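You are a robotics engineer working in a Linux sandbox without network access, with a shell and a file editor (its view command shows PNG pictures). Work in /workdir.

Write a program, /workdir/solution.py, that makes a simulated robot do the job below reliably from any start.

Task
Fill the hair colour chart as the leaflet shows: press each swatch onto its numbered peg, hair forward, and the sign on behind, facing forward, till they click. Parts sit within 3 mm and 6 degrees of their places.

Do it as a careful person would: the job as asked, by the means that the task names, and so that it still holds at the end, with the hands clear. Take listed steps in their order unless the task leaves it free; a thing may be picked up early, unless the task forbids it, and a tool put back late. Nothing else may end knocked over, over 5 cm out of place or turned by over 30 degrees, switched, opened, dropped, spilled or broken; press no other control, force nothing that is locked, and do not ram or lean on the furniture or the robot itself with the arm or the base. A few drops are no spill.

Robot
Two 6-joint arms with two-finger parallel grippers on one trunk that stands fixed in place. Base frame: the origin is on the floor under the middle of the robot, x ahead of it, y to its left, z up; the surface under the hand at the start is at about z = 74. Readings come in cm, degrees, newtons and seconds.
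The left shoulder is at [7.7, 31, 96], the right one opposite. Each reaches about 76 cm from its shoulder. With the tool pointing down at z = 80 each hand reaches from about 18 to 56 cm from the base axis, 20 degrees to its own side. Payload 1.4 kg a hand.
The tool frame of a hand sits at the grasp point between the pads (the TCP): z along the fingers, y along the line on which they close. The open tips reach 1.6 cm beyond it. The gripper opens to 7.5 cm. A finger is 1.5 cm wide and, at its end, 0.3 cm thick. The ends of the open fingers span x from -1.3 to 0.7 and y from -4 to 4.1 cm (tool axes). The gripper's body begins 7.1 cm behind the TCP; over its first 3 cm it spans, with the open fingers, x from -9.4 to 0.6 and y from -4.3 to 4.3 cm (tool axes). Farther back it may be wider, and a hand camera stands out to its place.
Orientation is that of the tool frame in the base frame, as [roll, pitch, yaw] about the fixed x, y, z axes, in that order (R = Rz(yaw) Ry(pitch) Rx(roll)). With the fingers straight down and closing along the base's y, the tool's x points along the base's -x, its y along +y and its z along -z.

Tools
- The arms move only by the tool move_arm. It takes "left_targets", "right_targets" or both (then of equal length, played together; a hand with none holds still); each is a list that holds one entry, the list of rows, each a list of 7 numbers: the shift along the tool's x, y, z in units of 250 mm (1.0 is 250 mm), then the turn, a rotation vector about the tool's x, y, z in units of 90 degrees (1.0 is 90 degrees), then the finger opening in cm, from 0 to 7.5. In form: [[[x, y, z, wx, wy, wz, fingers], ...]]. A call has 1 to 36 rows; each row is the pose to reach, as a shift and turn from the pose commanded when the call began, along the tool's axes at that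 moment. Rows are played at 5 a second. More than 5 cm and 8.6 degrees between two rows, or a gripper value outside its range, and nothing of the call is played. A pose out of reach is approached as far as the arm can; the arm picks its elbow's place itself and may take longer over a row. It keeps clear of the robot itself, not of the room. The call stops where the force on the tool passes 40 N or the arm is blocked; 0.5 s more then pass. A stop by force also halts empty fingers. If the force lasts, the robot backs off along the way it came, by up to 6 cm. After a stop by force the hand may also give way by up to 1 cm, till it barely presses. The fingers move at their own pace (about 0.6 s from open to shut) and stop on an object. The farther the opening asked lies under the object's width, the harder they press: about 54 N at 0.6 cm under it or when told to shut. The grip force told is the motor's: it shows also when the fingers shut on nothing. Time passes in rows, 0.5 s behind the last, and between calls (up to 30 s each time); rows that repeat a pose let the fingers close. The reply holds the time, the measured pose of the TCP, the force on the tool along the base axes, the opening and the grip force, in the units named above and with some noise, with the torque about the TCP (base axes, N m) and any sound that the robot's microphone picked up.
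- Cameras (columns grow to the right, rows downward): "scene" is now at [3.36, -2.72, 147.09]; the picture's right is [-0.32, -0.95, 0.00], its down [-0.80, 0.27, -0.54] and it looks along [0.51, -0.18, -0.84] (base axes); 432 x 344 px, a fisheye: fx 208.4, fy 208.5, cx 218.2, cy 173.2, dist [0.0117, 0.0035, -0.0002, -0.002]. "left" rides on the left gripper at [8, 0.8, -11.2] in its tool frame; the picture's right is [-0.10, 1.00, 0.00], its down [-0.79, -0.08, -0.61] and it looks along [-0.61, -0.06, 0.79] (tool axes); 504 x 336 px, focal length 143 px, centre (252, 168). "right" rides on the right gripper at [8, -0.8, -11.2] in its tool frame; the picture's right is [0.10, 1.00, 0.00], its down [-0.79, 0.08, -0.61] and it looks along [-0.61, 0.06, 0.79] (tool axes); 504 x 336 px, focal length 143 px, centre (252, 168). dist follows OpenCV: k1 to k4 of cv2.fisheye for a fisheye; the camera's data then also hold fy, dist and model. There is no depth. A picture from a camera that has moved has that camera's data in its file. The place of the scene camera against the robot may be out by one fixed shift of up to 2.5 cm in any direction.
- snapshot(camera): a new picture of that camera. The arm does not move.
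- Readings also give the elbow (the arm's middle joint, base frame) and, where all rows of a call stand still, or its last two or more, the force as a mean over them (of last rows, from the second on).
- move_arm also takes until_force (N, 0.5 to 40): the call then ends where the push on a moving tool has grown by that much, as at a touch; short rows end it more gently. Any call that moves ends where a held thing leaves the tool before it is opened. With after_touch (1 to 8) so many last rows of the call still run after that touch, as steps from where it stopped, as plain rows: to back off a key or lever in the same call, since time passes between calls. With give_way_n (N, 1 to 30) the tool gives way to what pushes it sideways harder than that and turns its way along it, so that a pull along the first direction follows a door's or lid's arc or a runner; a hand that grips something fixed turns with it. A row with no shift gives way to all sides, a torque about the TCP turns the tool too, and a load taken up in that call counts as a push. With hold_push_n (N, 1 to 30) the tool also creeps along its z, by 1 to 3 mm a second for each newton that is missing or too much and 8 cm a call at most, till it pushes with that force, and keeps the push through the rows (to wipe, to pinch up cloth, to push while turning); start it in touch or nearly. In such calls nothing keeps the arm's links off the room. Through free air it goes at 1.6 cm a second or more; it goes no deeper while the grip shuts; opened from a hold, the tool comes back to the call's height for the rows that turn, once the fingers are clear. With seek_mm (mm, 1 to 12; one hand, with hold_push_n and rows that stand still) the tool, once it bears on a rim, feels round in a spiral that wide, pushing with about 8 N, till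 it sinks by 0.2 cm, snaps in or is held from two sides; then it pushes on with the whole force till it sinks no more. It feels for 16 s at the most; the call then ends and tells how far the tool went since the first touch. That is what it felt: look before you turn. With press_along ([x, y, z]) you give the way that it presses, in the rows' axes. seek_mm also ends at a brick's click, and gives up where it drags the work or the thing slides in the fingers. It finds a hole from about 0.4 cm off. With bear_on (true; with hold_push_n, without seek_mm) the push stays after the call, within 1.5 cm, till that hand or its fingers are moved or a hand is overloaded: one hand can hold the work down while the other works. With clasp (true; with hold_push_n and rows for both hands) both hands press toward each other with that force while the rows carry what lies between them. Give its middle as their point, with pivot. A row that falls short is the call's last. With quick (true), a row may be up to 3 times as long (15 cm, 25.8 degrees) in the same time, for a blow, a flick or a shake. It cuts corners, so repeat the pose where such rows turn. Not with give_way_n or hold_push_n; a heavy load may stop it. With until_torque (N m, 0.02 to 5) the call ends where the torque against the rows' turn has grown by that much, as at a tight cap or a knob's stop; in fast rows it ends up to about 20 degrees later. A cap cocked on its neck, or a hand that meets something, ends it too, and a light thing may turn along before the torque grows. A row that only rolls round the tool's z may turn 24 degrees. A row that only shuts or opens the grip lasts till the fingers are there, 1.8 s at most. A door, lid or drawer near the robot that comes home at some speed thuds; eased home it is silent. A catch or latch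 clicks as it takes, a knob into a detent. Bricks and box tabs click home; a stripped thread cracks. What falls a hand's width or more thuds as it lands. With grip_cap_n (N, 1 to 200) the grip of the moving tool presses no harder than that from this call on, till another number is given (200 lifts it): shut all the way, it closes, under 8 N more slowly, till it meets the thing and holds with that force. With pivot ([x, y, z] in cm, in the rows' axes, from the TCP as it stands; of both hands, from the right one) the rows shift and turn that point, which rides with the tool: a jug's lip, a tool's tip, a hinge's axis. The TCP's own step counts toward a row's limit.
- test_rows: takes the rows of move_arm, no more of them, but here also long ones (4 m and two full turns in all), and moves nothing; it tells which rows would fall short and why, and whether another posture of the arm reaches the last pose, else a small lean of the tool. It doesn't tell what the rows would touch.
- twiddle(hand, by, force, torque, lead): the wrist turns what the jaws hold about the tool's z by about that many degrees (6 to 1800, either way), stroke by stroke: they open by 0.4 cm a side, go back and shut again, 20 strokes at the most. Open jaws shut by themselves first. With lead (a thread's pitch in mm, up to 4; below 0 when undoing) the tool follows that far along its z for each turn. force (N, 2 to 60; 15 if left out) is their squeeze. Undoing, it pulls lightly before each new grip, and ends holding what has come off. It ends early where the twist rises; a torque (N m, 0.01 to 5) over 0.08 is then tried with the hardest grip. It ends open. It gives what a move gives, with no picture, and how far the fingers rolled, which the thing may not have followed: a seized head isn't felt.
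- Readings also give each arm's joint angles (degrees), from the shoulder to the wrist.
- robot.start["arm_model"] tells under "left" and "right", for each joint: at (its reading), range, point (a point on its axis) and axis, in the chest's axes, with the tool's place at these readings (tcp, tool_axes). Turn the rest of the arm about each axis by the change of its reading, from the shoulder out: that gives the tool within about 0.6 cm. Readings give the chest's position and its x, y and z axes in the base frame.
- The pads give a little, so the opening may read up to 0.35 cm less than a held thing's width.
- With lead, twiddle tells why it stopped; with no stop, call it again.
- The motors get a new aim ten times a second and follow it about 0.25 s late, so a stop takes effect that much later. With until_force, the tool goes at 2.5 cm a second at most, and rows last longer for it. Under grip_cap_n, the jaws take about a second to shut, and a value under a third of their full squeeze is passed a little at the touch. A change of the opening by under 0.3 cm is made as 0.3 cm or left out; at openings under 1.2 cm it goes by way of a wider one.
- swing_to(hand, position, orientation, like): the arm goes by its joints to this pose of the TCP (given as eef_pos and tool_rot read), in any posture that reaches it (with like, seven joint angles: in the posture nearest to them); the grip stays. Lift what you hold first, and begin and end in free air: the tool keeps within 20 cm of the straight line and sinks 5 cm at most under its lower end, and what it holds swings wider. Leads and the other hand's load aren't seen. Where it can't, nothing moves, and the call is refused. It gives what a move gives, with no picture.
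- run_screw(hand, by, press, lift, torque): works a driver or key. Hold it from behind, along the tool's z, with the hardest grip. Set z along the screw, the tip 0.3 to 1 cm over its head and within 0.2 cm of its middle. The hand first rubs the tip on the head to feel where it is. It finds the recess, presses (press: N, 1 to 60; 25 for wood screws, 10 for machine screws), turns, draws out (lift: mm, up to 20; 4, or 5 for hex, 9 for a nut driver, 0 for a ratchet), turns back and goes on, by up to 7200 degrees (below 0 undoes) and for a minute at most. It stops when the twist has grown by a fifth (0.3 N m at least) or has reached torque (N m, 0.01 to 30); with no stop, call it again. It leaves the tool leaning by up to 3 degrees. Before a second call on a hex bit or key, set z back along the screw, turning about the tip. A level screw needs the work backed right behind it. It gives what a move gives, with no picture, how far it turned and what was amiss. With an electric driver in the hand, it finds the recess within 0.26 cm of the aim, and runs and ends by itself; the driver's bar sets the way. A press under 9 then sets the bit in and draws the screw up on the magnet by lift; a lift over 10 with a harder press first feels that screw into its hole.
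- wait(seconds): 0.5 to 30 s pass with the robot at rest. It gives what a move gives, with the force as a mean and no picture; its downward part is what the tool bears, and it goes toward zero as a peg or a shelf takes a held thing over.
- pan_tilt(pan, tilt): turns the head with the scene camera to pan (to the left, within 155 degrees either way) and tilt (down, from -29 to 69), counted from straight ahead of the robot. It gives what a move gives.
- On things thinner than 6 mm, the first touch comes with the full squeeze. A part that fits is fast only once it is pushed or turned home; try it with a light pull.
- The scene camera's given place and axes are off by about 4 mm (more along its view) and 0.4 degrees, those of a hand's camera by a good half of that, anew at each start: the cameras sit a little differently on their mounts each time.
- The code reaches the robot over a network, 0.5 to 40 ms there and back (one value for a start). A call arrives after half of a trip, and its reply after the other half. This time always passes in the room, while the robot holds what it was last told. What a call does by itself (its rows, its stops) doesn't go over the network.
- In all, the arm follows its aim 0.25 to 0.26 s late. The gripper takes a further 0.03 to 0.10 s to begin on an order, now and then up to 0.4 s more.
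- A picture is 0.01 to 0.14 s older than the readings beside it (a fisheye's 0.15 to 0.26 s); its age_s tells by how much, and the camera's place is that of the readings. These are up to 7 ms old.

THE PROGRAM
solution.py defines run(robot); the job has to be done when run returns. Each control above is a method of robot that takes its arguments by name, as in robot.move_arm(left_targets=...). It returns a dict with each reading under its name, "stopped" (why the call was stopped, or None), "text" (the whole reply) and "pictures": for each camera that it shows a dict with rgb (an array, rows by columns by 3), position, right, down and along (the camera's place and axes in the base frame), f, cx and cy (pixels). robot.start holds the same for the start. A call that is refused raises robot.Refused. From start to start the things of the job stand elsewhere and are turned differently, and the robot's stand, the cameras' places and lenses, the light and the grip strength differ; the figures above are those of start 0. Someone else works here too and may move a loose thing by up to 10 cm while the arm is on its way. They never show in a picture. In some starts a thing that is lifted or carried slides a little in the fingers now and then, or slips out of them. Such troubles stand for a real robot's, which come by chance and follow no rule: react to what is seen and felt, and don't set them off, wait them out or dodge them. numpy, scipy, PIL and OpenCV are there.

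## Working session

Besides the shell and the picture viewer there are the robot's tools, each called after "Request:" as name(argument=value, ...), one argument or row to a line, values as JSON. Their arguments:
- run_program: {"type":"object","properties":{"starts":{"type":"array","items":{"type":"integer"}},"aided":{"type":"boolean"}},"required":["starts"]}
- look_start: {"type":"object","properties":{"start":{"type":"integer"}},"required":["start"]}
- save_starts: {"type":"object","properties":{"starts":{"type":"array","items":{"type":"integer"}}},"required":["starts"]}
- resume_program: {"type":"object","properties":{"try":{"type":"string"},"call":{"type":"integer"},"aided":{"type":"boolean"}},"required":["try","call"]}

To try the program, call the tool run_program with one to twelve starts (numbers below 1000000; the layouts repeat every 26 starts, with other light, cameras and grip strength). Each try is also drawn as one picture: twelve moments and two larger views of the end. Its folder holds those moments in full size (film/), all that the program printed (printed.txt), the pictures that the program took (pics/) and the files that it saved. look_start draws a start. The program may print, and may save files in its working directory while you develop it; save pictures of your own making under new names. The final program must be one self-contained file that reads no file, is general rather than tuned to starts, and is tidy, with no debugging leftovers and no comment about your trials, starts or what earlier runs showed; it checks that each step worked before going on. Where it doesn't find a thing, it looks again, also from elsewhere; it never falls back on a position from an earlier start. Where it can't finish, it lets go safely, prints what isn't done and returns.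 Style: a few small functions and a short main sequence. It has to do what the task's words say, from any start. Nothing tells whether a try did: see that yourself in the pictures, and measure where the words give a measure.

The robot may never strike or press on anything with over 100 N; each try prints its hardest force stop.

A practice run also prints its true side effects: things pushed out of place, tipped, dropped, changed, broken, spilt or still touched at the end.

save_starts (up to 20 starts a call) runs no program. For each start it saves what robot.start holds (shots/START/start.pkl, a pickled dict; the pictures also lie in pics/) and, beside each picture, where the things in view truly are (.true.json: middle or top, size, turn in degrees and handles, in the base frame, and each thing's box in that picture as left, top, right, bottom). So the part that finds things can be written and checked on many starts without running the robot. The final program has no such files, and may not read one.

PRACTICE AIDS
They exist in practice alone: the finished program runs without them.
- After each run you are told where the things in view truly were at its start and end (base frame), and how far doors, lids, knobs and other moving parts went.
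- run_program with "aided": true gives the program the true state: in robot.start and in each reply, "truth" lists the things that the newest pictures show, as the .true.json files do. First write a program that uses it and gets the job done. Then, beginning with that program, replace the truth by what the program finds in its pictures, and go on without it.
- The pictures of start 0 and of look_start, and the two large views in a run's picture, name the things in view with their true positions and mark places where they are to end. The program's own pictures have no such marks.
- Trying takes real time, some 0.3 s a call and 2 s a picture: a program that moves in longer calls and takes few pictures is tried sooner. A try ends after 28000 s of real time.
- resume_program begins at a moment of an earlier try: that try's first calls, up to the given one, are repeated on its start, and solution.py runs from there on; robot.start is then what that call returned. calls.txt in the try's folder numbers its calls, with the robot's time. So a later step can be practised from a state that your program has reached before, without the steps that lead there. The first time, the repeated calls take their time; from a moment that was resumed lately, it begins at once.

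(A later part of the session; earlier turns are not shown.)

```bash
cd /workdir/dev; cat > base.py <<'E'
import time, pickle
import numpy as np, cv2
from scipy.spatial.transform import Rotation as Rot
np.set_printoptions(precision=2,suppress=True,linewidth=170)

def rot(v):
    return Rot.from_rotvec(np.radians(np.asarray(v,float))).as_matrix()
def rotvec(R):
    return np.degrees(Rot.from_matrix(R).as_rotvec())
def pose(R=np.eye(3), p=(0,0,0)):
    T=np.eye(4); T[:3,:3]=R; T[:3,3]=p; return T
def inv(T):
    return pose(T[:3,:3].T, -T[:3,:3].T@T[:3,3])
def unit(v):
    v=np.asarray(v,float); return v/np.linalg.norm(v)
def reading(r,side):
    return pose(Rot.from_euler('xyz',r[side+'_tool_rot'],degrees=True).as_matrix(),r[side+'_eef_pos'])
def cam_pose(p):
    return pose(Rot.from_matrix(np.array([p['right'],p['down'],p['along']]).T).as_matrix(),p['position'])
DOWN=np.diag([-1.,1,-1])
def tool(p,yaw=0,tilt=0,lean=0):
    return pose(rot([0,0,yaw])@rot([lean,0,0])@rot([0,-tilt,0])@DOWN,p)
BASE={'left':np.array([6,30,96.]),'right':np.array([6,-30,96.])}
def fk(side,q,frames=False):
    T=pose(p=BASE[side]); L=[]
    for a,ax,off in zip(q,([0,0,1],[0,1,0],[0,1,0],[0,1,0],[1,0,0],[0,0,1]),([2,0,0],[0,0,26.4],[-6,0,24.5],[0,0,7.4],[0,0,0],[4.39,0,16.62])):
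        T=T@pose(rot(np.array(ax)*a)); L.append(T); T=T@pose(p=off)
    return (T,L) if frames else T
def ik(side,T):
    R=T[:3,:3]; w=T[:3,3]-R@[4.39,0,16.62]-BASE[side]
    az=np.degrees(np.arctan2(w[1],w[0])); A=rot([0,0,-az]); z=A@R[:,2]; w=A@w
    q5=np.degrees(np.arcsin(-z[1])); pit=np.degrees(np.arctan2(z[0],z[2]))%360
    M=(rot([0,pit,0])@rot([q5,0,0])).T@A@R; q6=np.degrees(np.arctan2(M[1,0],M[0,0]))
    r=w[0]-2-7.4*np.sin(np.radians(pit)); h=w[2]-7.4*np.cos(np.radians(pit))
    d=np.hypot(r,h); a,b=26.4,np.hypot(24.5,6)
    e=np.arccos(np.clip((d*d-a*a-b*b)/(2*a*b),-1,1))
    q2=np.degrees(np.arctan2(r,h)-np.arctan2(b*np.sin(e),a+b*np.cos(e))); q3=np.degrees(e+np.arctan2(6,24.5))
    return np.array([az,q2,q3,pit-q2-q3,q5,q6]), a+b-d
def joints(r,side):
    q=np.array(r[side+'_joint angles']); s=1 if side=='right' else -1
    return np.array([s*q[0],q[1],q[3],q[4],-s*(q[5]-90)*SG5,s*q[6]*SG6])
SG5=1;SG6=1
LOG=[]
class Arm:
    def __init__(s,robot,side):
        s.robot,s.side=robot,side; s.r=robot.start; s.cmd=reading(s.r,side); s.grip=7.5
    @property
    def T(s): return reading(s.r,s.side)
    def play(s,Ts,grip=None,**kw):
        if grip is not None: s.grip=grip
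        rows=[]
        for T in Ts:
            D=inv(s.cmd)@T
            rows.append([float(x) for x in (*(D[:3,3]/25),*(rotvec(D[:3,:3])/90),s.grip)])
        t0=time.time()
        s.r=s.robot.move_arm(**{s.side+'_targets':[rows]},**kw)
        s.cmd=Ts[-1]
        LOG.append(dict(side=s.side,cmd=s.cmd,r=s.r,kw=kw,wall=time.time()-t0))
        return s.r
    def line(s,T,step=3.5,turn=7.5):
        D=inv(s.cmd)@T; v=rotvec(D[:3,:3])
        n=int(max(1,np.ceil(np.linalg.norm(D[:3,3])/step),np.ceil(np.linalg.norm(v)/turn)))
        return [s.cmd@pose(rot(v*k/n),D[:3,3]*k/n) for k in range(1,n+1)]
    def goto(s,T,grip=None,step=3.5,turn=7.5,hold=1,**kw):
        P=s.line(T,step,turn)+[T]*hold
        for i in range(0,len(P),36): s.play(P[i:i+36],grip,**kw)
        return s.r
    def report(s,tag=''):
        T=s.T
        print(tag,s.side,'t',s.r['t'],'cmd',s.cmd[:3,3],'err',T[:3,3]-s.cmd[:3,3],rotvec(T[:3,:3]@s.cmd[:3,:3].T),'F',s.r[s.side+'_force'],'w',s.r[s.side+'_width'],s.r['stopped'])
def save_log():
    out=[]
    for e in LOG:
        e=dict(e); r=e['r']; e['r']={k:(r[k] if k!='pictures' else {c:dict(v) for c,v in r[k].items()}) for k in r.keys()}; out.append(e)
    pickle.dump(out,open('log.pkl','wb'))
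E
cat > /tmp/t.py <<'E'
import sys; sys.path.insert(0,'/workdir/dev')
from base import *
for s in (0,1,5):
  st=pickle.load(open(f'/workdir/shots/{s}/start.pkl','rb'))
  for side in ('left','right'):
    T=reading(st,side); q,m=ik(side,T); print(side,q,m,st[side+'_joint angles'],joints(st,side),np.abs(fk(side,q)-T).max())
for side,T in (('left',tool([62,14,92],-10,35)),('left',tool([66,14,92],-10,45)),('right',tool([45,-5,88],0,0)),('right',tool([62,-25,86],0,30))):
    print(ik(side,T))
E
python3 /tmp/t.py; python3 -c "
import json
for t in json.load(open('/workdir/shots/2/pics/000_scene.true.json'))['things']: print(t['name'],t['centre'],t['yaw'])"
```

```text
left [ 29.02   5.82 103.46  70.98  -0.37  28.91] 15.015814028274043 [-29.1, 5.8, 0.0, 103.4, 71.0, 90.3, -29.0] [ 29.1   5.8 103.4  71.    0.3  29. ] 1.4210854715202004e-14
right [-37.13   5.15  91.49  83.06   0.4  -37.04] 11.420532806036576 [-37.1, 5.2, 0.0, 91.4, 83.0, 90.4, -37.1] [-37.1   5.2  91.4  83.   -0.4 -37.1] 7.105427357601002e-15
left [-33.37  19.68  86.12  73.68   0.25 -33.17] 9.949748824751438 [33.3, 19.6, 0.0, 86.1, 73.7, 89.8, 33.2] [-33.3  19.6  86.1  73.7  -0.2 -33.2] 1.4210854715202004e-14
right [-39.54   5.12  94.09  80.4    0.32 -39.44] 12.164573343424394 [-39.5, 5.2, 0.0, 94.0, 80.5, 90.3, -39.5] [-39.5   5.2  94.   80.5  -0.3 -39.5] 1.7763568394002505e-14
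left [ 34.26   5.24 104.12  70.19  -0.66  33.86] 15.225083203730783 [-34.3, 5.2, 0.0, 104.1, 70.2, 90.6, -33.9] [ 34.3   5.2 104.1  70.2   0.6  33.9] 2.842170943040401e-14
right [32.72 18.2  87.89 73.37 -0.48 32.32] 10.425095623104 [32.7, 18.2, 0.0, 87.8, 73.3, 89.5, 32.4] [32.7 18.2 87.8 73.3  0.5 32.4] 7.105427357601002e-15
(array([-16.62,  52.65,  46.14,  46.4 ,  -3.79,  -5.43]), np.float64(2.0454754074323276))
(array([-15.73,  52.85,  50.55,  31.75,  -4.05,  -4.06]), np.float64(2.6356177807471255))
(array([29.95, 60.82, 35.76, 83.41, -0.  , 29.95]), np.float64(0.94831149062788))
(array([ 5.55, 52.7 , 57.87, 39.54,  2.77,  4.81]), np.float64(3.775839377461729))
colour chart board [50.9, -0.9, 75.1] -90.0
rose pink hair swatch [39.4, 21.1, 74.9] -21.0
copper hair swatch [44.8, 28.4, 74.9] -92.0
teal hair swatch [41.6, 36.6, 74.9] -91.0
platinum hair swatch [52.6, 20.5, 74.9] 82.0
cherry red hair swatch [58.9, 26.4, 74.9] 92.0
black hair swatch [59.3, 37.2, 74.9] -68.0
moss green hair swatch [39.1, -21.0, 74.9] -101.0
golden hair swatch [41.2, -27.1, 74.9] -99.0
violet hair swatch [47.1, -38.9, 74.9] -64.0
chestnut hair swatch [59.9, -20.0, 74.9] -83.0
ink blue hair swatch [63.0, -28.3, 74.9] -107.0
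slate grey hair swatch [52.2, -28.2, 74.9] -70.0
hair colour sign [79.1, -22.3, 77.4] -76.0
```

```bash
cd /workdir/dev; sed -i 's/^SG5=1/SG5=-1/' base.py; cat > ex1.py <<'E'
def run(robot):
    import os; print(os.getcwd(), os.path.exists('/workdir/dev/base.py'))
    L,R=Arm(robot,'left'),Arm(robot,'right')
    L.goto(tool([40,20,98],-10,30)); L.report()
    print({k:type(L.r[k]) for k in L.r.keys()}, list(L.r['pictures'])); print(L.r['text'])
    for T in (tool([62,14,96],-10,45),tool([68,14,96],-10,55),tool([68,22,96],0,55),tool([68,6,96],-15,55),tool([68,6,87],-15,50),tool([68,20,87],0,50)):
        L.goto(T); L.report()
    L.goto(tool([35,35,95],0,0)); L.report()
    for T in (tool([45,-10,90],0,0),tool([48,-5,82],0,0),tool([46,-8,79.5],0,20),tool([42,-20,82],0,0),tool([40,-21,79],0,0),tool([40,-21,80],60,0),tool([40,-21,80],-60,0),tool([55,-25,88],0,20),tool([70,-24,86],10,55),tool([72,-24,85],10,60),tool([66,-34,86],40,50)):
        R.goto(T); R.report()
    R.goto(tool([40,-35,95],0,0))
    print([round(e['wall'],2) for e in LOG])
    save_log()
E
cat base.py ex1.py > ../solution.py
```

```text
(no output)
```

Request:
run_program(
  starts=[2],
  aided=true,
)

```text
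start 2: the program ran to its end; ended at 39 s after 20 calls; force stops 0; side effects: none; picture: runs/004_start2/film.png
truly, at the start (base frame, cm): colour chart board middle [50.9, -0.9, 75.1], turned -90.0 degrees; rose pink hair swatch middle [39.4, 21.1, 74.9], turned -21.0 degrees; copper hair swatch middle [44.8, 28.4, 74.9], turned -92.0 degrees; teal hair swatch middle [41.6, 36.6, 74.9], turned -91.0 degrees; platinum hair swatch middle [52.6, 20.5, 74.9], turned 82.0 degrees; cherry red hair swatch middle [58.9, 26.4, 74.9], turned 92.0 degrees; black hair swatch middle [59.3, 37.2, 74.9], turned -68.0 degrees; moss green hair swatch middle [39.1, -21.0, 74.9], turned -101.0 degrees; golden hair swatch middle [41.2, -27.1, 74.9], turned -99.0 degrees; violet hair swatch middle [47.1, -38.9, 74.9], turned -64.0 degrees; chestnut hair swatch middle [59.9, -20.0, 74.9], turned -83.0 degrees; ink blue hair swatch middle [63.0, -28.3, 74.9], turned -107.0 degrees; slate grey hair swatch middle [52.2, -28.2, 74.9], turned -70.0 degrees; hair colour sign middle [79.1, -22.3, 77.4], turned -76.0 degrees
truly, at the end (base frame, cm): colour chart board middle [50.9, -0.9, 75.1], turned -90.0 degrees; rose pink hair swatch middle [39.4, 21.1, 74.9], turned -21.0 degrees; copper hair swatch middle [44.8, 28.4, 74.9], turned -92.0 degrees; teal hair swatch middle [41.6, 36.6, 74.9], turned -91.0 degrees; platinum hair swatch middle [52.6, 20.5, 74.9], turned 82.0 degrees; cherry red hair swatch middle [58.9, 26.4, 74.9], turned 92.0 degrees; black hair swatch middle [59.3, 37.2, 74.9], turned -68.0 degrees; moss green hair swatch middle [39.1, -21.0, 74.9], turned -101.0 degrees; golden hair swatch middle [41.2, -27.1, 74.9], turned -99.0 degrees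; violet hair swatch middle [47.1, -38.9, 74.9], turned -64.0 degrees; chestnut hair swatch middle [59.9, -20.0, 74.9], turned -83.0 degrees; ink blue hair swatch middle [63.0, -28.3, 74.9], turned -107.0 degrees; slate grey hair swatch middle [52.2, -28.2, 74.9], turned -70.0 degrees; hair colour sign middle [79.1, -22.3, 77.4], turned -76.0 degrees
_eef_pos: [26.73, -45.97, 95.58]
right_tool_rot: [-179.4, 0.0, 179.8]
right_force: [0.3, -0.3, 0.0]
right_torque: [-0.01, 0.0, -0.01]
right_width: 7.5
right_grasp_force: 0.0
right_joint angles: [-32.2, 5.6, 0.0, 104.2, 69.9, 90.5, -32.0]
right_elbow: [9.91, -32.38, 122.3]
left joints allow a turn about the tool's z of: [130.0, -110.0]
chest position: [0.01, 0.01, 96.01]
chest axes: [[1.0, 0.0, 0.0], [0.0, 1.0, 0.0], [0.0, 0.0, 1.0]]
head pan, tilt: [-0.3, 68.8]
 left t 4.7 cmd [62. 14. 96.] err [-0.13 -0.15  0.34] [-0.79 -0.47  0.19] F [-6.1, 1.1, -2.2] w 7.5 None
 left t 5.8 cmd [68. 14. 96.] err [-0.47 -0.08  0.07] [0.05 0.3  0.1 ] F [-5.0, 0.8, -0.9] w 7.5 None
 left t 7.1 cmd [68. 22. 96.] err [-0.01 -0.29 -0.82] [ 0.24  1.2  -0.77] F [4.2, -1.6, -0.5] w 7.5 None
 left t 8.8 cmd [68.  6. 96.] err [ 0.02  0.32 -0.33] [0.05 0.4  0.42] F [-1.7, 0.0, -1.1] w 7.5 None
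 left t 10.1 cmd [68.  6. 87.] err [-0.03  0.12  1.41] [-0.22 -1.08  0.08] F [2.4, -1.2, 1.4] w 7.5 None
 left t 11.9 cmd [68. 20. 87.] err [-0.35 -0.12 -1.18] [ 0.2   1.2  -0.57] F [6.0, 0.0, 0.4] w 7.5 None
 left t 14.8 cmd [35. 35. 95.] err [ 0.4  -0.07 -0.44] [-0.1  0.1  0.3] F [1.8, 0.1, -0.4] w 7.5 None
 right t 17.9 cmd [ 45. -10.  90.] err [0.12 0.08 0.4 ] [ 0.3 -0.1  0. ] F [-6.6, -3.3, -1.6] w 7.5 None
 right t 19.2 cmd [48. -5. 82.] err [ 0.09 -0.04  0.55] [ 0.6 -0.5  0. ] F [-2.0, -1.3, 0.3] w 7.5 None
 right t 20.5 cmd [46.  -8.  79.5] err [-0.03 -0.02 -0.54] [-0.19  0.7  -0.17] F [3.2, 2.3, -1.0] w 7.5 None
 right t 22.1 cmd [ 42. -20.  82.] err [-0.49 -0.23 -0.87] [-0.6   1.2  -0.19] F [1.5, 1.0, -1.9] w 7.5 None
 right t 23.2 cmd [ 40. -21.  79.] err [-0.12 -0.02 -0.46] [-0.5  0.8 -0.1] F [3.8, 1.9, -0.6] w 7.5 None
 right t 25.5 cmd [ 40. -21.  80.] err [-0.07 -0.09 -0.42] [-0.32  0.65 -0.6 ] F [2.5, 1.1, -0.5] w 7.5 None
 right t 29.4 cmd [ 40. -21.  80.] err [-0.12  0.13 -0.37] [-0.32  0.74  0.4 ] F [-0.4, -0.3, -0.3] w 7.5 None
 right t 31.9 cmd [ 55. -25.  88.] err [-0.13  0.14  0.  ] [-0.19 -0.4  -0.37] F [-5.0, -0.3, -0.9] w 7.5 None
 right t 33.7 cmd [ 70. -24.  86.] err [-0.65 -0.04 -0.05] [ 0.04  0.82 -0.16] F [-3.5, -0.3, 0.0] w 7.5 None
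 right t 34.6 cmd [ 72. -24.  85.] err [-0.5   0.12  0.08] [-0.34  1.06 -0.16] F [-4.3, -0.8, 0.1] w 7.5 None
 right t 36.3 cmd [ 66. -34.  86.] err [0.22 0.05 0.83] [-0.35 -0.68 -0.64] F [-3.9, 1.3, 0.3] w 7.5 None
[1.12, 0.97, 0.52, 0.83, 0.76, 0.57, 0.76, 1.51, 1.3, 0.77, 0.55, 0.65, 0.49, 1.18, 1.6, 1.22, 0.74, 0.39, 0.88, 1.02]
```

```bash
cd /workdir/runs/004_start2; ls . pics film | head -90 | tr '\n' ' '; head -12 printed.txt | cut -c1-900; head -5 calls.txt
```

```text
.: calls.txt film film.png log.pkl pics printed.txt solution.py  film: 00_0s.png 01_6s.png 02_6s.png 03_12s.png 04_18s.png 05_18s.png 06_23s.png 07_23s.png 08_29s.png 09_35s.png 10_35s.png 11_39s.png  pics: 000_left.json 000_left.png 000_right.json 000_right.png 000_scene.json 000_scene.png /workdir/runs/004_start2 True
 left t 2.5 cmd [40. 20. 98.] err [-0.58  0.14 -0.23] [ 0.02  0.61 -0.25] F [-2.3, 1.7, -0.7] w 7.5 None
{'stopped': <class 'NoneType'>, 'text': <class 'str'>, 't': <class 'float'>, 'left_eef_pos': <class 'list'>, 'left_tool_rot': <class 'list'>, 'left_force': <class 'list'>, 'left_torque': <class 'list'>, 'left_width': <class 'float'>, 'left_grasp_force': <class 'float'>, 'left_joint angles': <class 'list'>, 'left_elbow': <class 'list'>, 'right_eef_pos': <class 'list'>, 'right_tool_rot': <class 'list'>, 'right_force': <class 'list'>, 'right_torque': <class 'list'>, 'right_width': <class 'float'>, 'right_grasp_force': <class 'float'>, 'right_joint angles': <class 'list'>, 'right_elbow': <class 'list'>, "left joints allow a turn about the tool's z of": <class 'list'>, 'chest position': <class 'list'>, 'chest axes': <class 'list'>, 'head pan, tilt': <class 'list'>, 'truth': <class 'list'>, 'pictures': <class 'dict'>} []
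t: 2.5
left_eef_pos: [39.42, 20.14, 97.77]
left_tool_rot: [-179.9, 29.4, 169.8]
left_force: [-2.3, 1.7, -0.7]
left_torque: [0.0, 0.05, -0.04]
left_width: 7.5
left_grasp_force: 0.0
left_joint angles: [17.3, -0.5, 0.0, 107.8, 43.6, 93.4, 6.2]
left_elbow: [7.7, 29.5, 122.4]
1 2.5 s move_arm
2 4.7 s move_arm
3 5.8 s move_arm
4 7.1 s move_arm
5 8.8 s move_arm
```

```bash
cd /workdir/dev; python3 - <<'E'
s=open('base.py').read()
s=s.replace("    def report(","""    def snap(s,cam=None):
        t0=time.time(); s.r=s.robot.snapshot(camera=cam or s.side)
        LOG.append(dict(side=s.side,cmd=s.cmd,r=s.r,kw='snap',wall=time.time()-t0))
        return s.r['pictures'][cam or s.side]
    def report(""")
open('base.py','w').write(s)
s=open('ex1.py').read()
s=s.replace("L.goto(T); L.report()","L.goto(T); L.snap()").replace("R.goto(T); R.report()","R.goto(T); R.snap()").replace("; print(L.r['text'])","").replace("print({k","#")
s=s.replace("    save_log()","    print(R.snap('scene').keys(),R.r['text']); save_log()")
open('ex1.py','w').write(s)
E
cat base.py ex1.py > ../solution.py
```

```text
(no output)
```

Request:
run_program(
  starts=[2],
)

```text
start 2: the program ran to its end; ended at 39 s after 38 calls; force stops 0; side effects: none; picture: runs/005_start2/film.png
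truly, at the start (base frame, cm): colour chart board middle [50.9, -0.9, 75.1], turned -90.0 degrees; rose pink hair swatch middle [39.4, 21.1, 74.9], turned -21.0 degrees; copper hair swatch middle [44.8, 28.4, 74.9], turned -92.0 degrees; teal hair swatch middle [41.6, 36.6, 74.9], turned -91.0 degrees; platinum hair swatch middle [52.6, 20.5, 74.9], turned 82.0 degrees; cherry red hair swatch middle [58.9, 26.4, 74.9], turned 92.0 degrees; black hair swatch middle [59.3, 37.2, 74.9], turned -68.0 degrees; moss green hair swatch middle [39.1, -21.0, 74.9], turned -101.0 degrees; golden hair swatch middle [41.2, -27.1, 74.9], turned -99.0 degrees; violet hair swatch middle [47.1, -38.9, 74.9], turned -64.0 degrees; chestnut hair swatch middle [59.9, -20.0, 74.9], turned -83.0 degrees; ink blue hair swatch middle [63.0, -28.3, 74.9], turned -107.0 degrees; slate grey hair swatch middle [52.2, -28.2, 74.9], turned -70.0 degrees; hair colour sign middle [79.1, -22.3, 77.4], turned -76.0 degrees
truly, at the end (base frame, cm): colour chart board middle [50.9, -0.9, 75.1], turned -90.0 degrees; rose pink hair swatch middle [39.4, 21.1, 74.9], turned -21.0 degrees; copper hair swatch middle [44.8, 28.4, 74.9], turned -92.0 degrees; teal hair swatch middle [41.6, 36.6, 74.9], turned -91.0 degrees; platinum hair swatch middle [52.6, 20.5, 74.9], turned 82.0 degrees; cherry red hair swatch middle [58.9, 26.4, 74.9], turned 92.0 degrees; black hair swatch middle [59.3, 37.2, 74.9], turned -68.0 degrees; moss green hair swatch middle [39.1, -21.0, 74.9], turned -101.0 degrees; golden hair swatch middle [41.2, -27.1, 74.9], turned -99.0 degrees; violet hair swatch middle [47.1, -38.9, 74.9], turned -64.0 degrees; chestnut hair swatch middle [59.9, -20.0, 74.9], turned -83.0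 degrees; ink blue hair swatch middle [63.0, -28.3, 74.9], turned -107.0 degrees; slate grey hair swatch middle [52.2, -28.2, 74.9], turned -70.0 degrees; hair colour sign middle [79.1, -22.3, 77.4], turned -76.0 degrees
/workdir/runs/005_start2 True
 left t 2.5 cmd [40. 20. 98.] err [-0.58  0.14 -0.23] [ 0.02  0.61 -0.25] F [-2.3, 1.7, -0.7] w 7.5 None
 left t 15.2 cmd [35. 35. 95.] err [ 0.36 -0.08 -0.39] [-0.   0.1  0.3] F [0.5, -0.2, -0.6] w 7.5 None
[1.1, 0.9, 0.44, 0.56, 0.41, 0.63, 0.25, 0.98, 0.3, 0.66, 0.28, 0.77, 0.41, 1.27, 1.35, 0.5, 0.61, 0.28, 0.6, 0.27, 0.77, 0.28, 0.58, 0.41, 1.06, 0.33, 1.81, 0.5, 1.13, 0.34, 0.86, 0.35, 0.43, 0.38, 0.9, 0.32, 1.2]
dict_keys(['position', 'right', 'down', 'along', 'f', 'cx', 'cy', 'fy', 'dist', 'model', 'age_s', 'rgb']) taken
```

```bash
cd /workdir; ls runs/005_start2/pics | grep png | tr '\n' ' '; cat > dev/mont.py <<'E'
#!/usr/bin/env python3
"""mont.py cols scale [crop l,t,r,b|-] [flip 0/1] files... -> /tmp/a.png"""
import sys
from PIL import Image, ImageDraw
cols,sc,crop,flip=int(sys.argv[1]),float(sys.argv[2]),sys.argv[3],int(sys.argv[4]); ims=[]
for f in sys.argv[5:]:
    im=Image.open(f).convert('RGB')
    if crop!='-': im=im.crop(tuple(map(int,crop.split(','))))
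    if flip: im=im.rotate(180)
    im=im.resize((int(im.width*sc),int(im.height*sc)),Image.LANCZOS)
    ImageDraw.Draw(im).text((3,3),f.split('/')[-1][:-4],fill=(255,255,0)); ims.append(im)
w,h=max(i.width for i in ims),max(i.height for i in ims)
W=Image.new('RGB',(w*cols,h*-(-len(ims)//cols)))
for i,im in enumerate(ims): W.paste(im,(i%cols*w,i//cols*h))
W.save('/tmp/a.png')
E
chmod +x dev/mont.py; dev/mont.py 3 1 - 1 $(ls runs/005_start2/pics/*left.png | tail -6)
```

```text
000_left.png 000_right.png 000_scene.png 003_left.png 006_left.png 008_left.png 010_left.png 012_left.png 015_left.png 019_right.png 021_right.png 023_right.png 025_right.png 028_right.png 030_right.png 033_right.png 035_right.png 037_right.png 040_right.png 042_right.png 044_scene.png 
```

View /tmp/a.png

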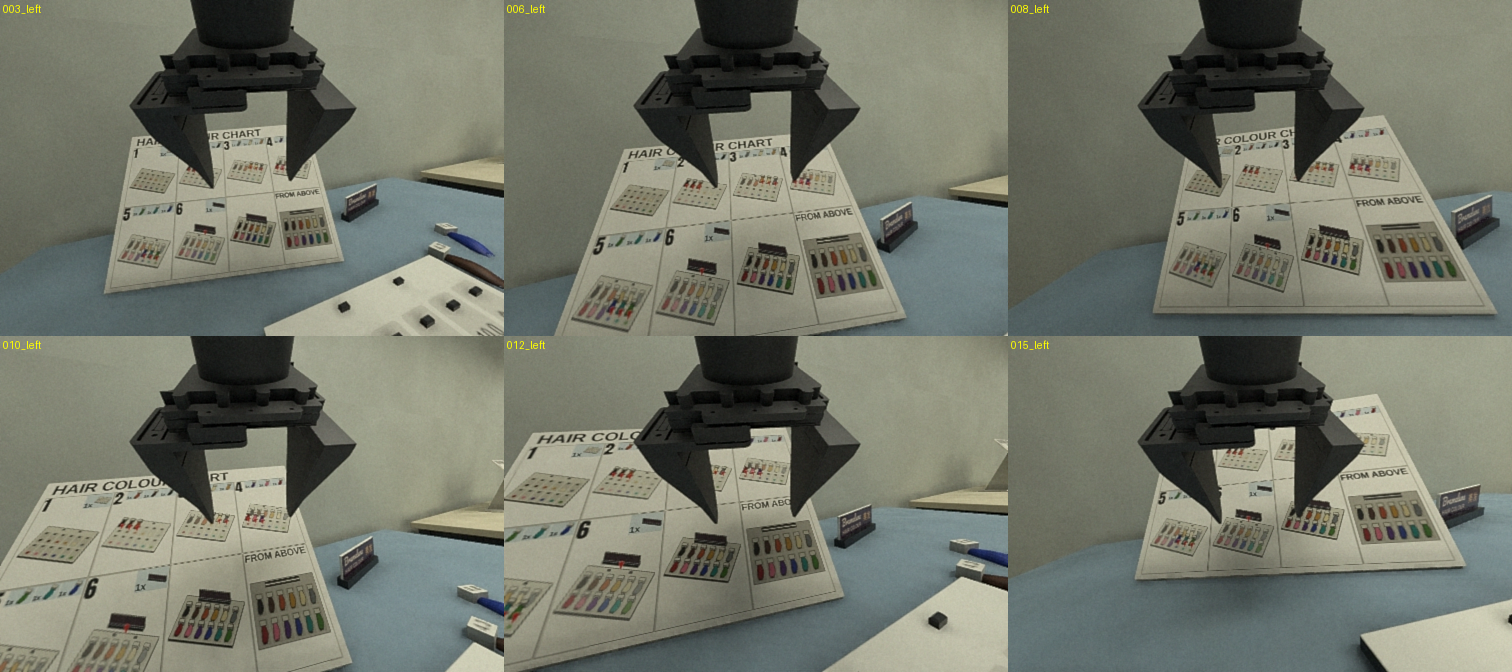

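```bash
cd /workdir; dev/mont.py 1 3.6 140,0,504,220 1 runs/005_start2/pics/010_left.png; cp /tmp/a.png /tmp/b.png;  dev/mont.py 3 1.1 - 1 $(ls runs/005_start2/pics/*right.png | tail -11)
```

```text
(no output)
```

View /tmp/b.png

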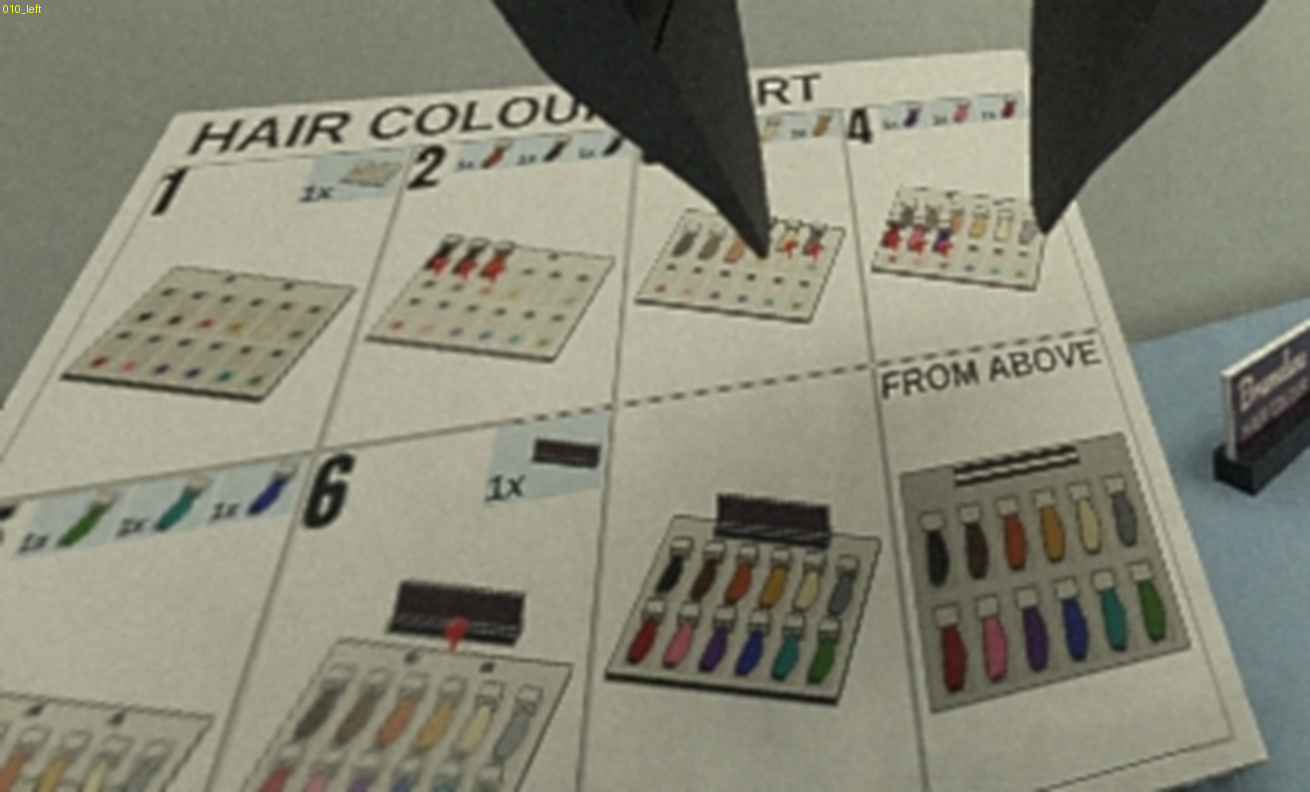

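View /tmp/a.png

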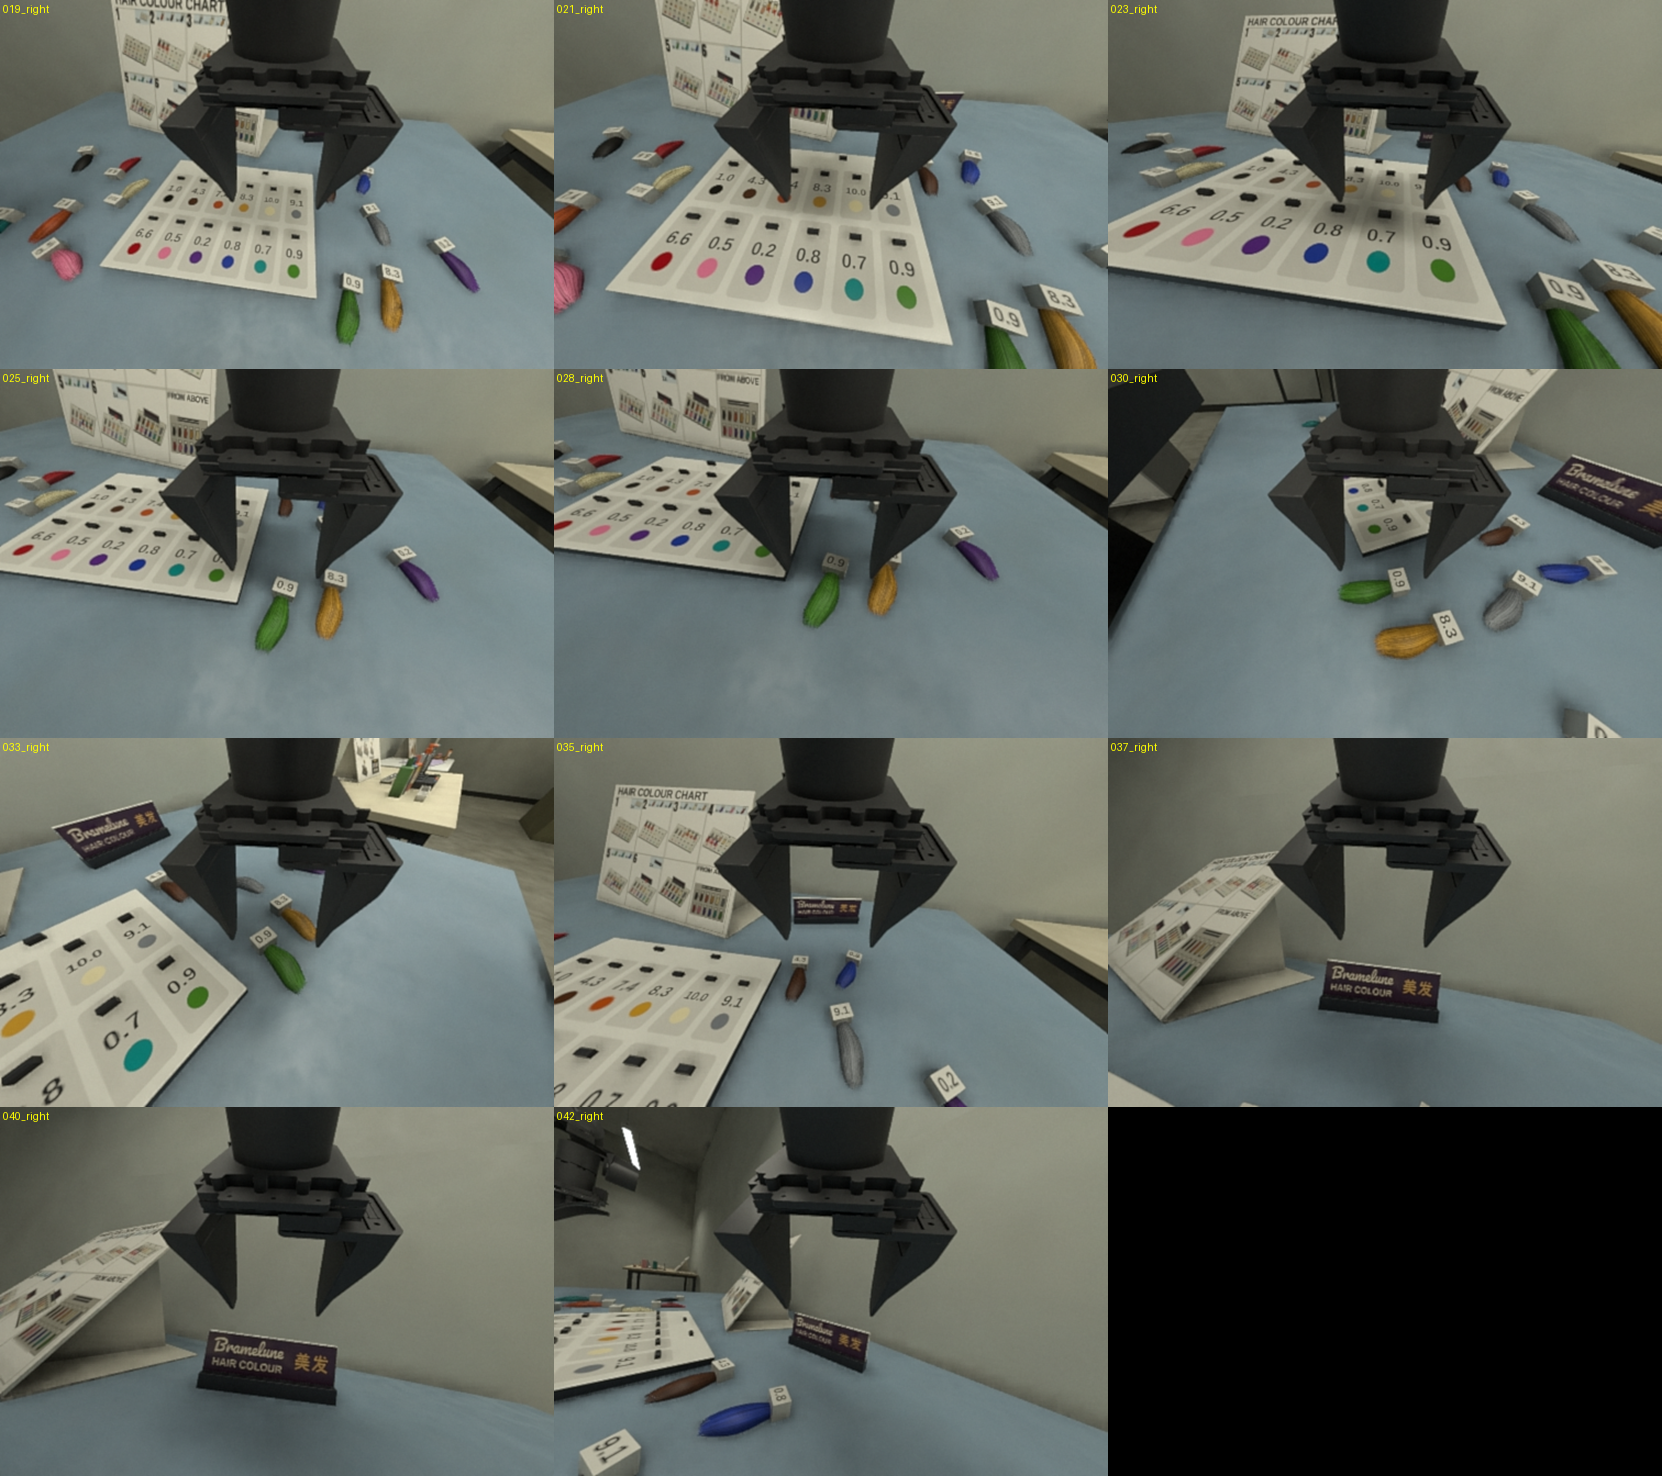

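```bash
cd /workdir
cat > /tmp/t.py <<'E'
import sys; sys.path.insert(0,'/workdir/dev')
from base import *
L=pickle.load(open('/workdir/runs/005_start2/log.pkl','rb'))
P=[e for e in L if e['kw']=='snap' and e['side']=='right']
for i in (0,1):
    im=P[i]['r']['pictures']['right']['rgb']
    m=(im.min(2)>130).astype(np.uint8)
    n,lab,st,_=cv2.connectedComponentsWithStats(m); 
    k=1+np.argmax(st[1:,4]*(st[1:,1]<200))
    c=max(cv2.findContours((lab==k).astype(np.uint8),cv2.RETR_EXTERNAL,cv2.CHAIN_APPROX_NONE)[0],key=len)
    print(cv2.approxPolyDP(cv2.convexHull(c),2,True).reshape(-1,2).tolist())
E
python3 /tmp/t.py; dev/mont.py 1 4 150,10,480,220 1 runs/005_start2/pics/021_right.png
```

```text
[[219, 176], [216, 64], [413, 94], [338, 190]]
[[141, 21], [456, 73], [344, 201], [214, 193], [181, 173]]
```

View /tmp/a.png

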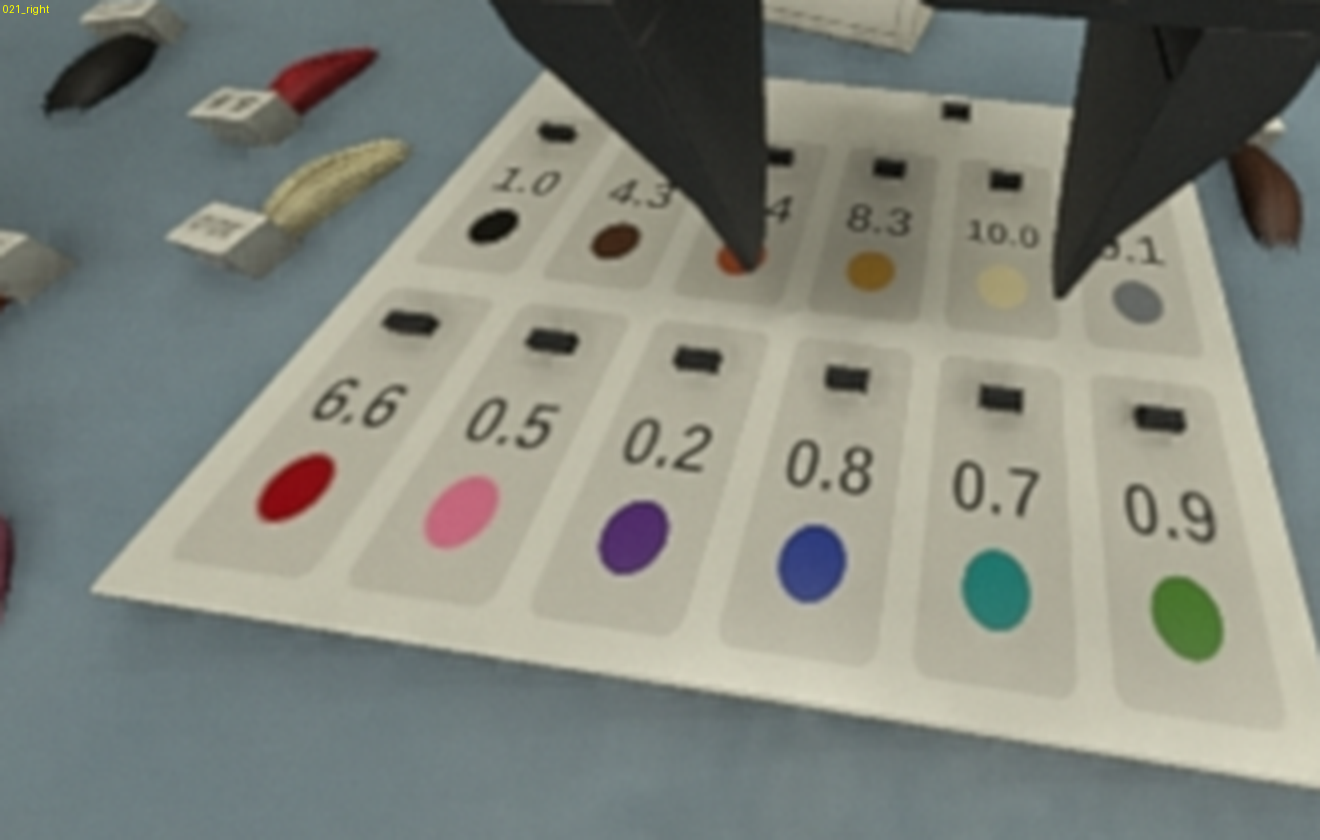

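```bash
cd /workdir/dev; cat > vis0.py <<'E'
from base import *
from scipy.ndimage import map_coordinates, gaussian_filter
from scipy.optimize import least_squares
F,CX,CY=143.4,252.,168.
def proj(T,P,cx=CX,cy=CY):
    q=np.asarray(P,float)@T[:3,:3].T+T[:3,3]; return q[...,:2]/q[...,2:]*F+[cx,cy]
def vec(T): return np.r_[rotvec(T[:3,:3]),T[:3,3]]
def mat(v): return pose(rot(v[:3]),v[3:6])
def pnp(P,uv,T0):
    return T0@mat(least_squares(lambda v:(proj(T0@mat(v),P)-uv).ravel(),np.zeros(6)).x)
def sample(im,uv):
    return cv2.remap(im.astype(np.float32),uv[...,0].astype(np.float32),uv[...,1].astype(np.float32),cv2.INTER_CUBIC)
def rectify(im,T,x0,x1,y0,y1,s,z=0):
    X,Y=np.meshgrid(np.arange(x0,x1,1/s),np.arange(y1,y0,-1/s)); return sample(im,proj(T,np.dstack([X,Y,X*0+z])))
def show(im,f='/tmp/a.png'): cv2.imwrite(f,np.clip(im,0,255).astype(np.uint8)[...,::-1])
def snaps(run,side=None):
    L=pickle.load(open(f'/workdir/runs/{run}/log.pkl','rb'))
    return [dict(e,pic=next(iter(e['r']['pictures'].values()))) for e in L if e['kw']=='snap' and (side is None or side in e['r']['pictures'])]
E
cat > /tmp/t.py <<'E'
import sys; sys.path.insert(0,'/workdir/dev')
from vis0 import *
P=snaps('005_start2','right')
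B=pose(rot([0,0,-90]),[50.9,-0.9,75.5])
p=P[0]['pic']; T0=inv(cam_pose(p))@B
C=np.array([[15.5,-11.5,0],[-15.5,-11.5,0],[-15.5,11.5,0],[15.5,11.5,0]])
print(proj(T0,C))
T=pnp(C[:3],np.array([[215.5,63.5],[413.5,94],[338.5,190.5]]),T0)
print(proj(T,C)); E=B@inv(T); print(E[:3,3]-p['position'],rotvec(E[:3,:3]@cam_pose(p)[:3,:3].T))
im=rectify(p['rgb'],T,-17,17,-13,13,35)
for x in range(-16,17,2): cv2.line(im,((x+17)*35,0),((x+17)*35,12),(255,0,0))
for y in range(-12,13,2): cv2.line(im,(0,(13-y)*35),(12,(13-y)*35),(255,0,0))
show(im)
E
python3 /tmp/t.py
```

```text
[[212.44  71.37]
 [403.98  93.44]
 [338.58 190.37]
 [219.05 182.25]]
[[215.5   63.5 ]
 [413.5   94.  ]
 [338.5  190.5 ]
 [219.62 173.87]]
[-0.4   1.63  0.39] [-4.3  -2.62  1.33]
```

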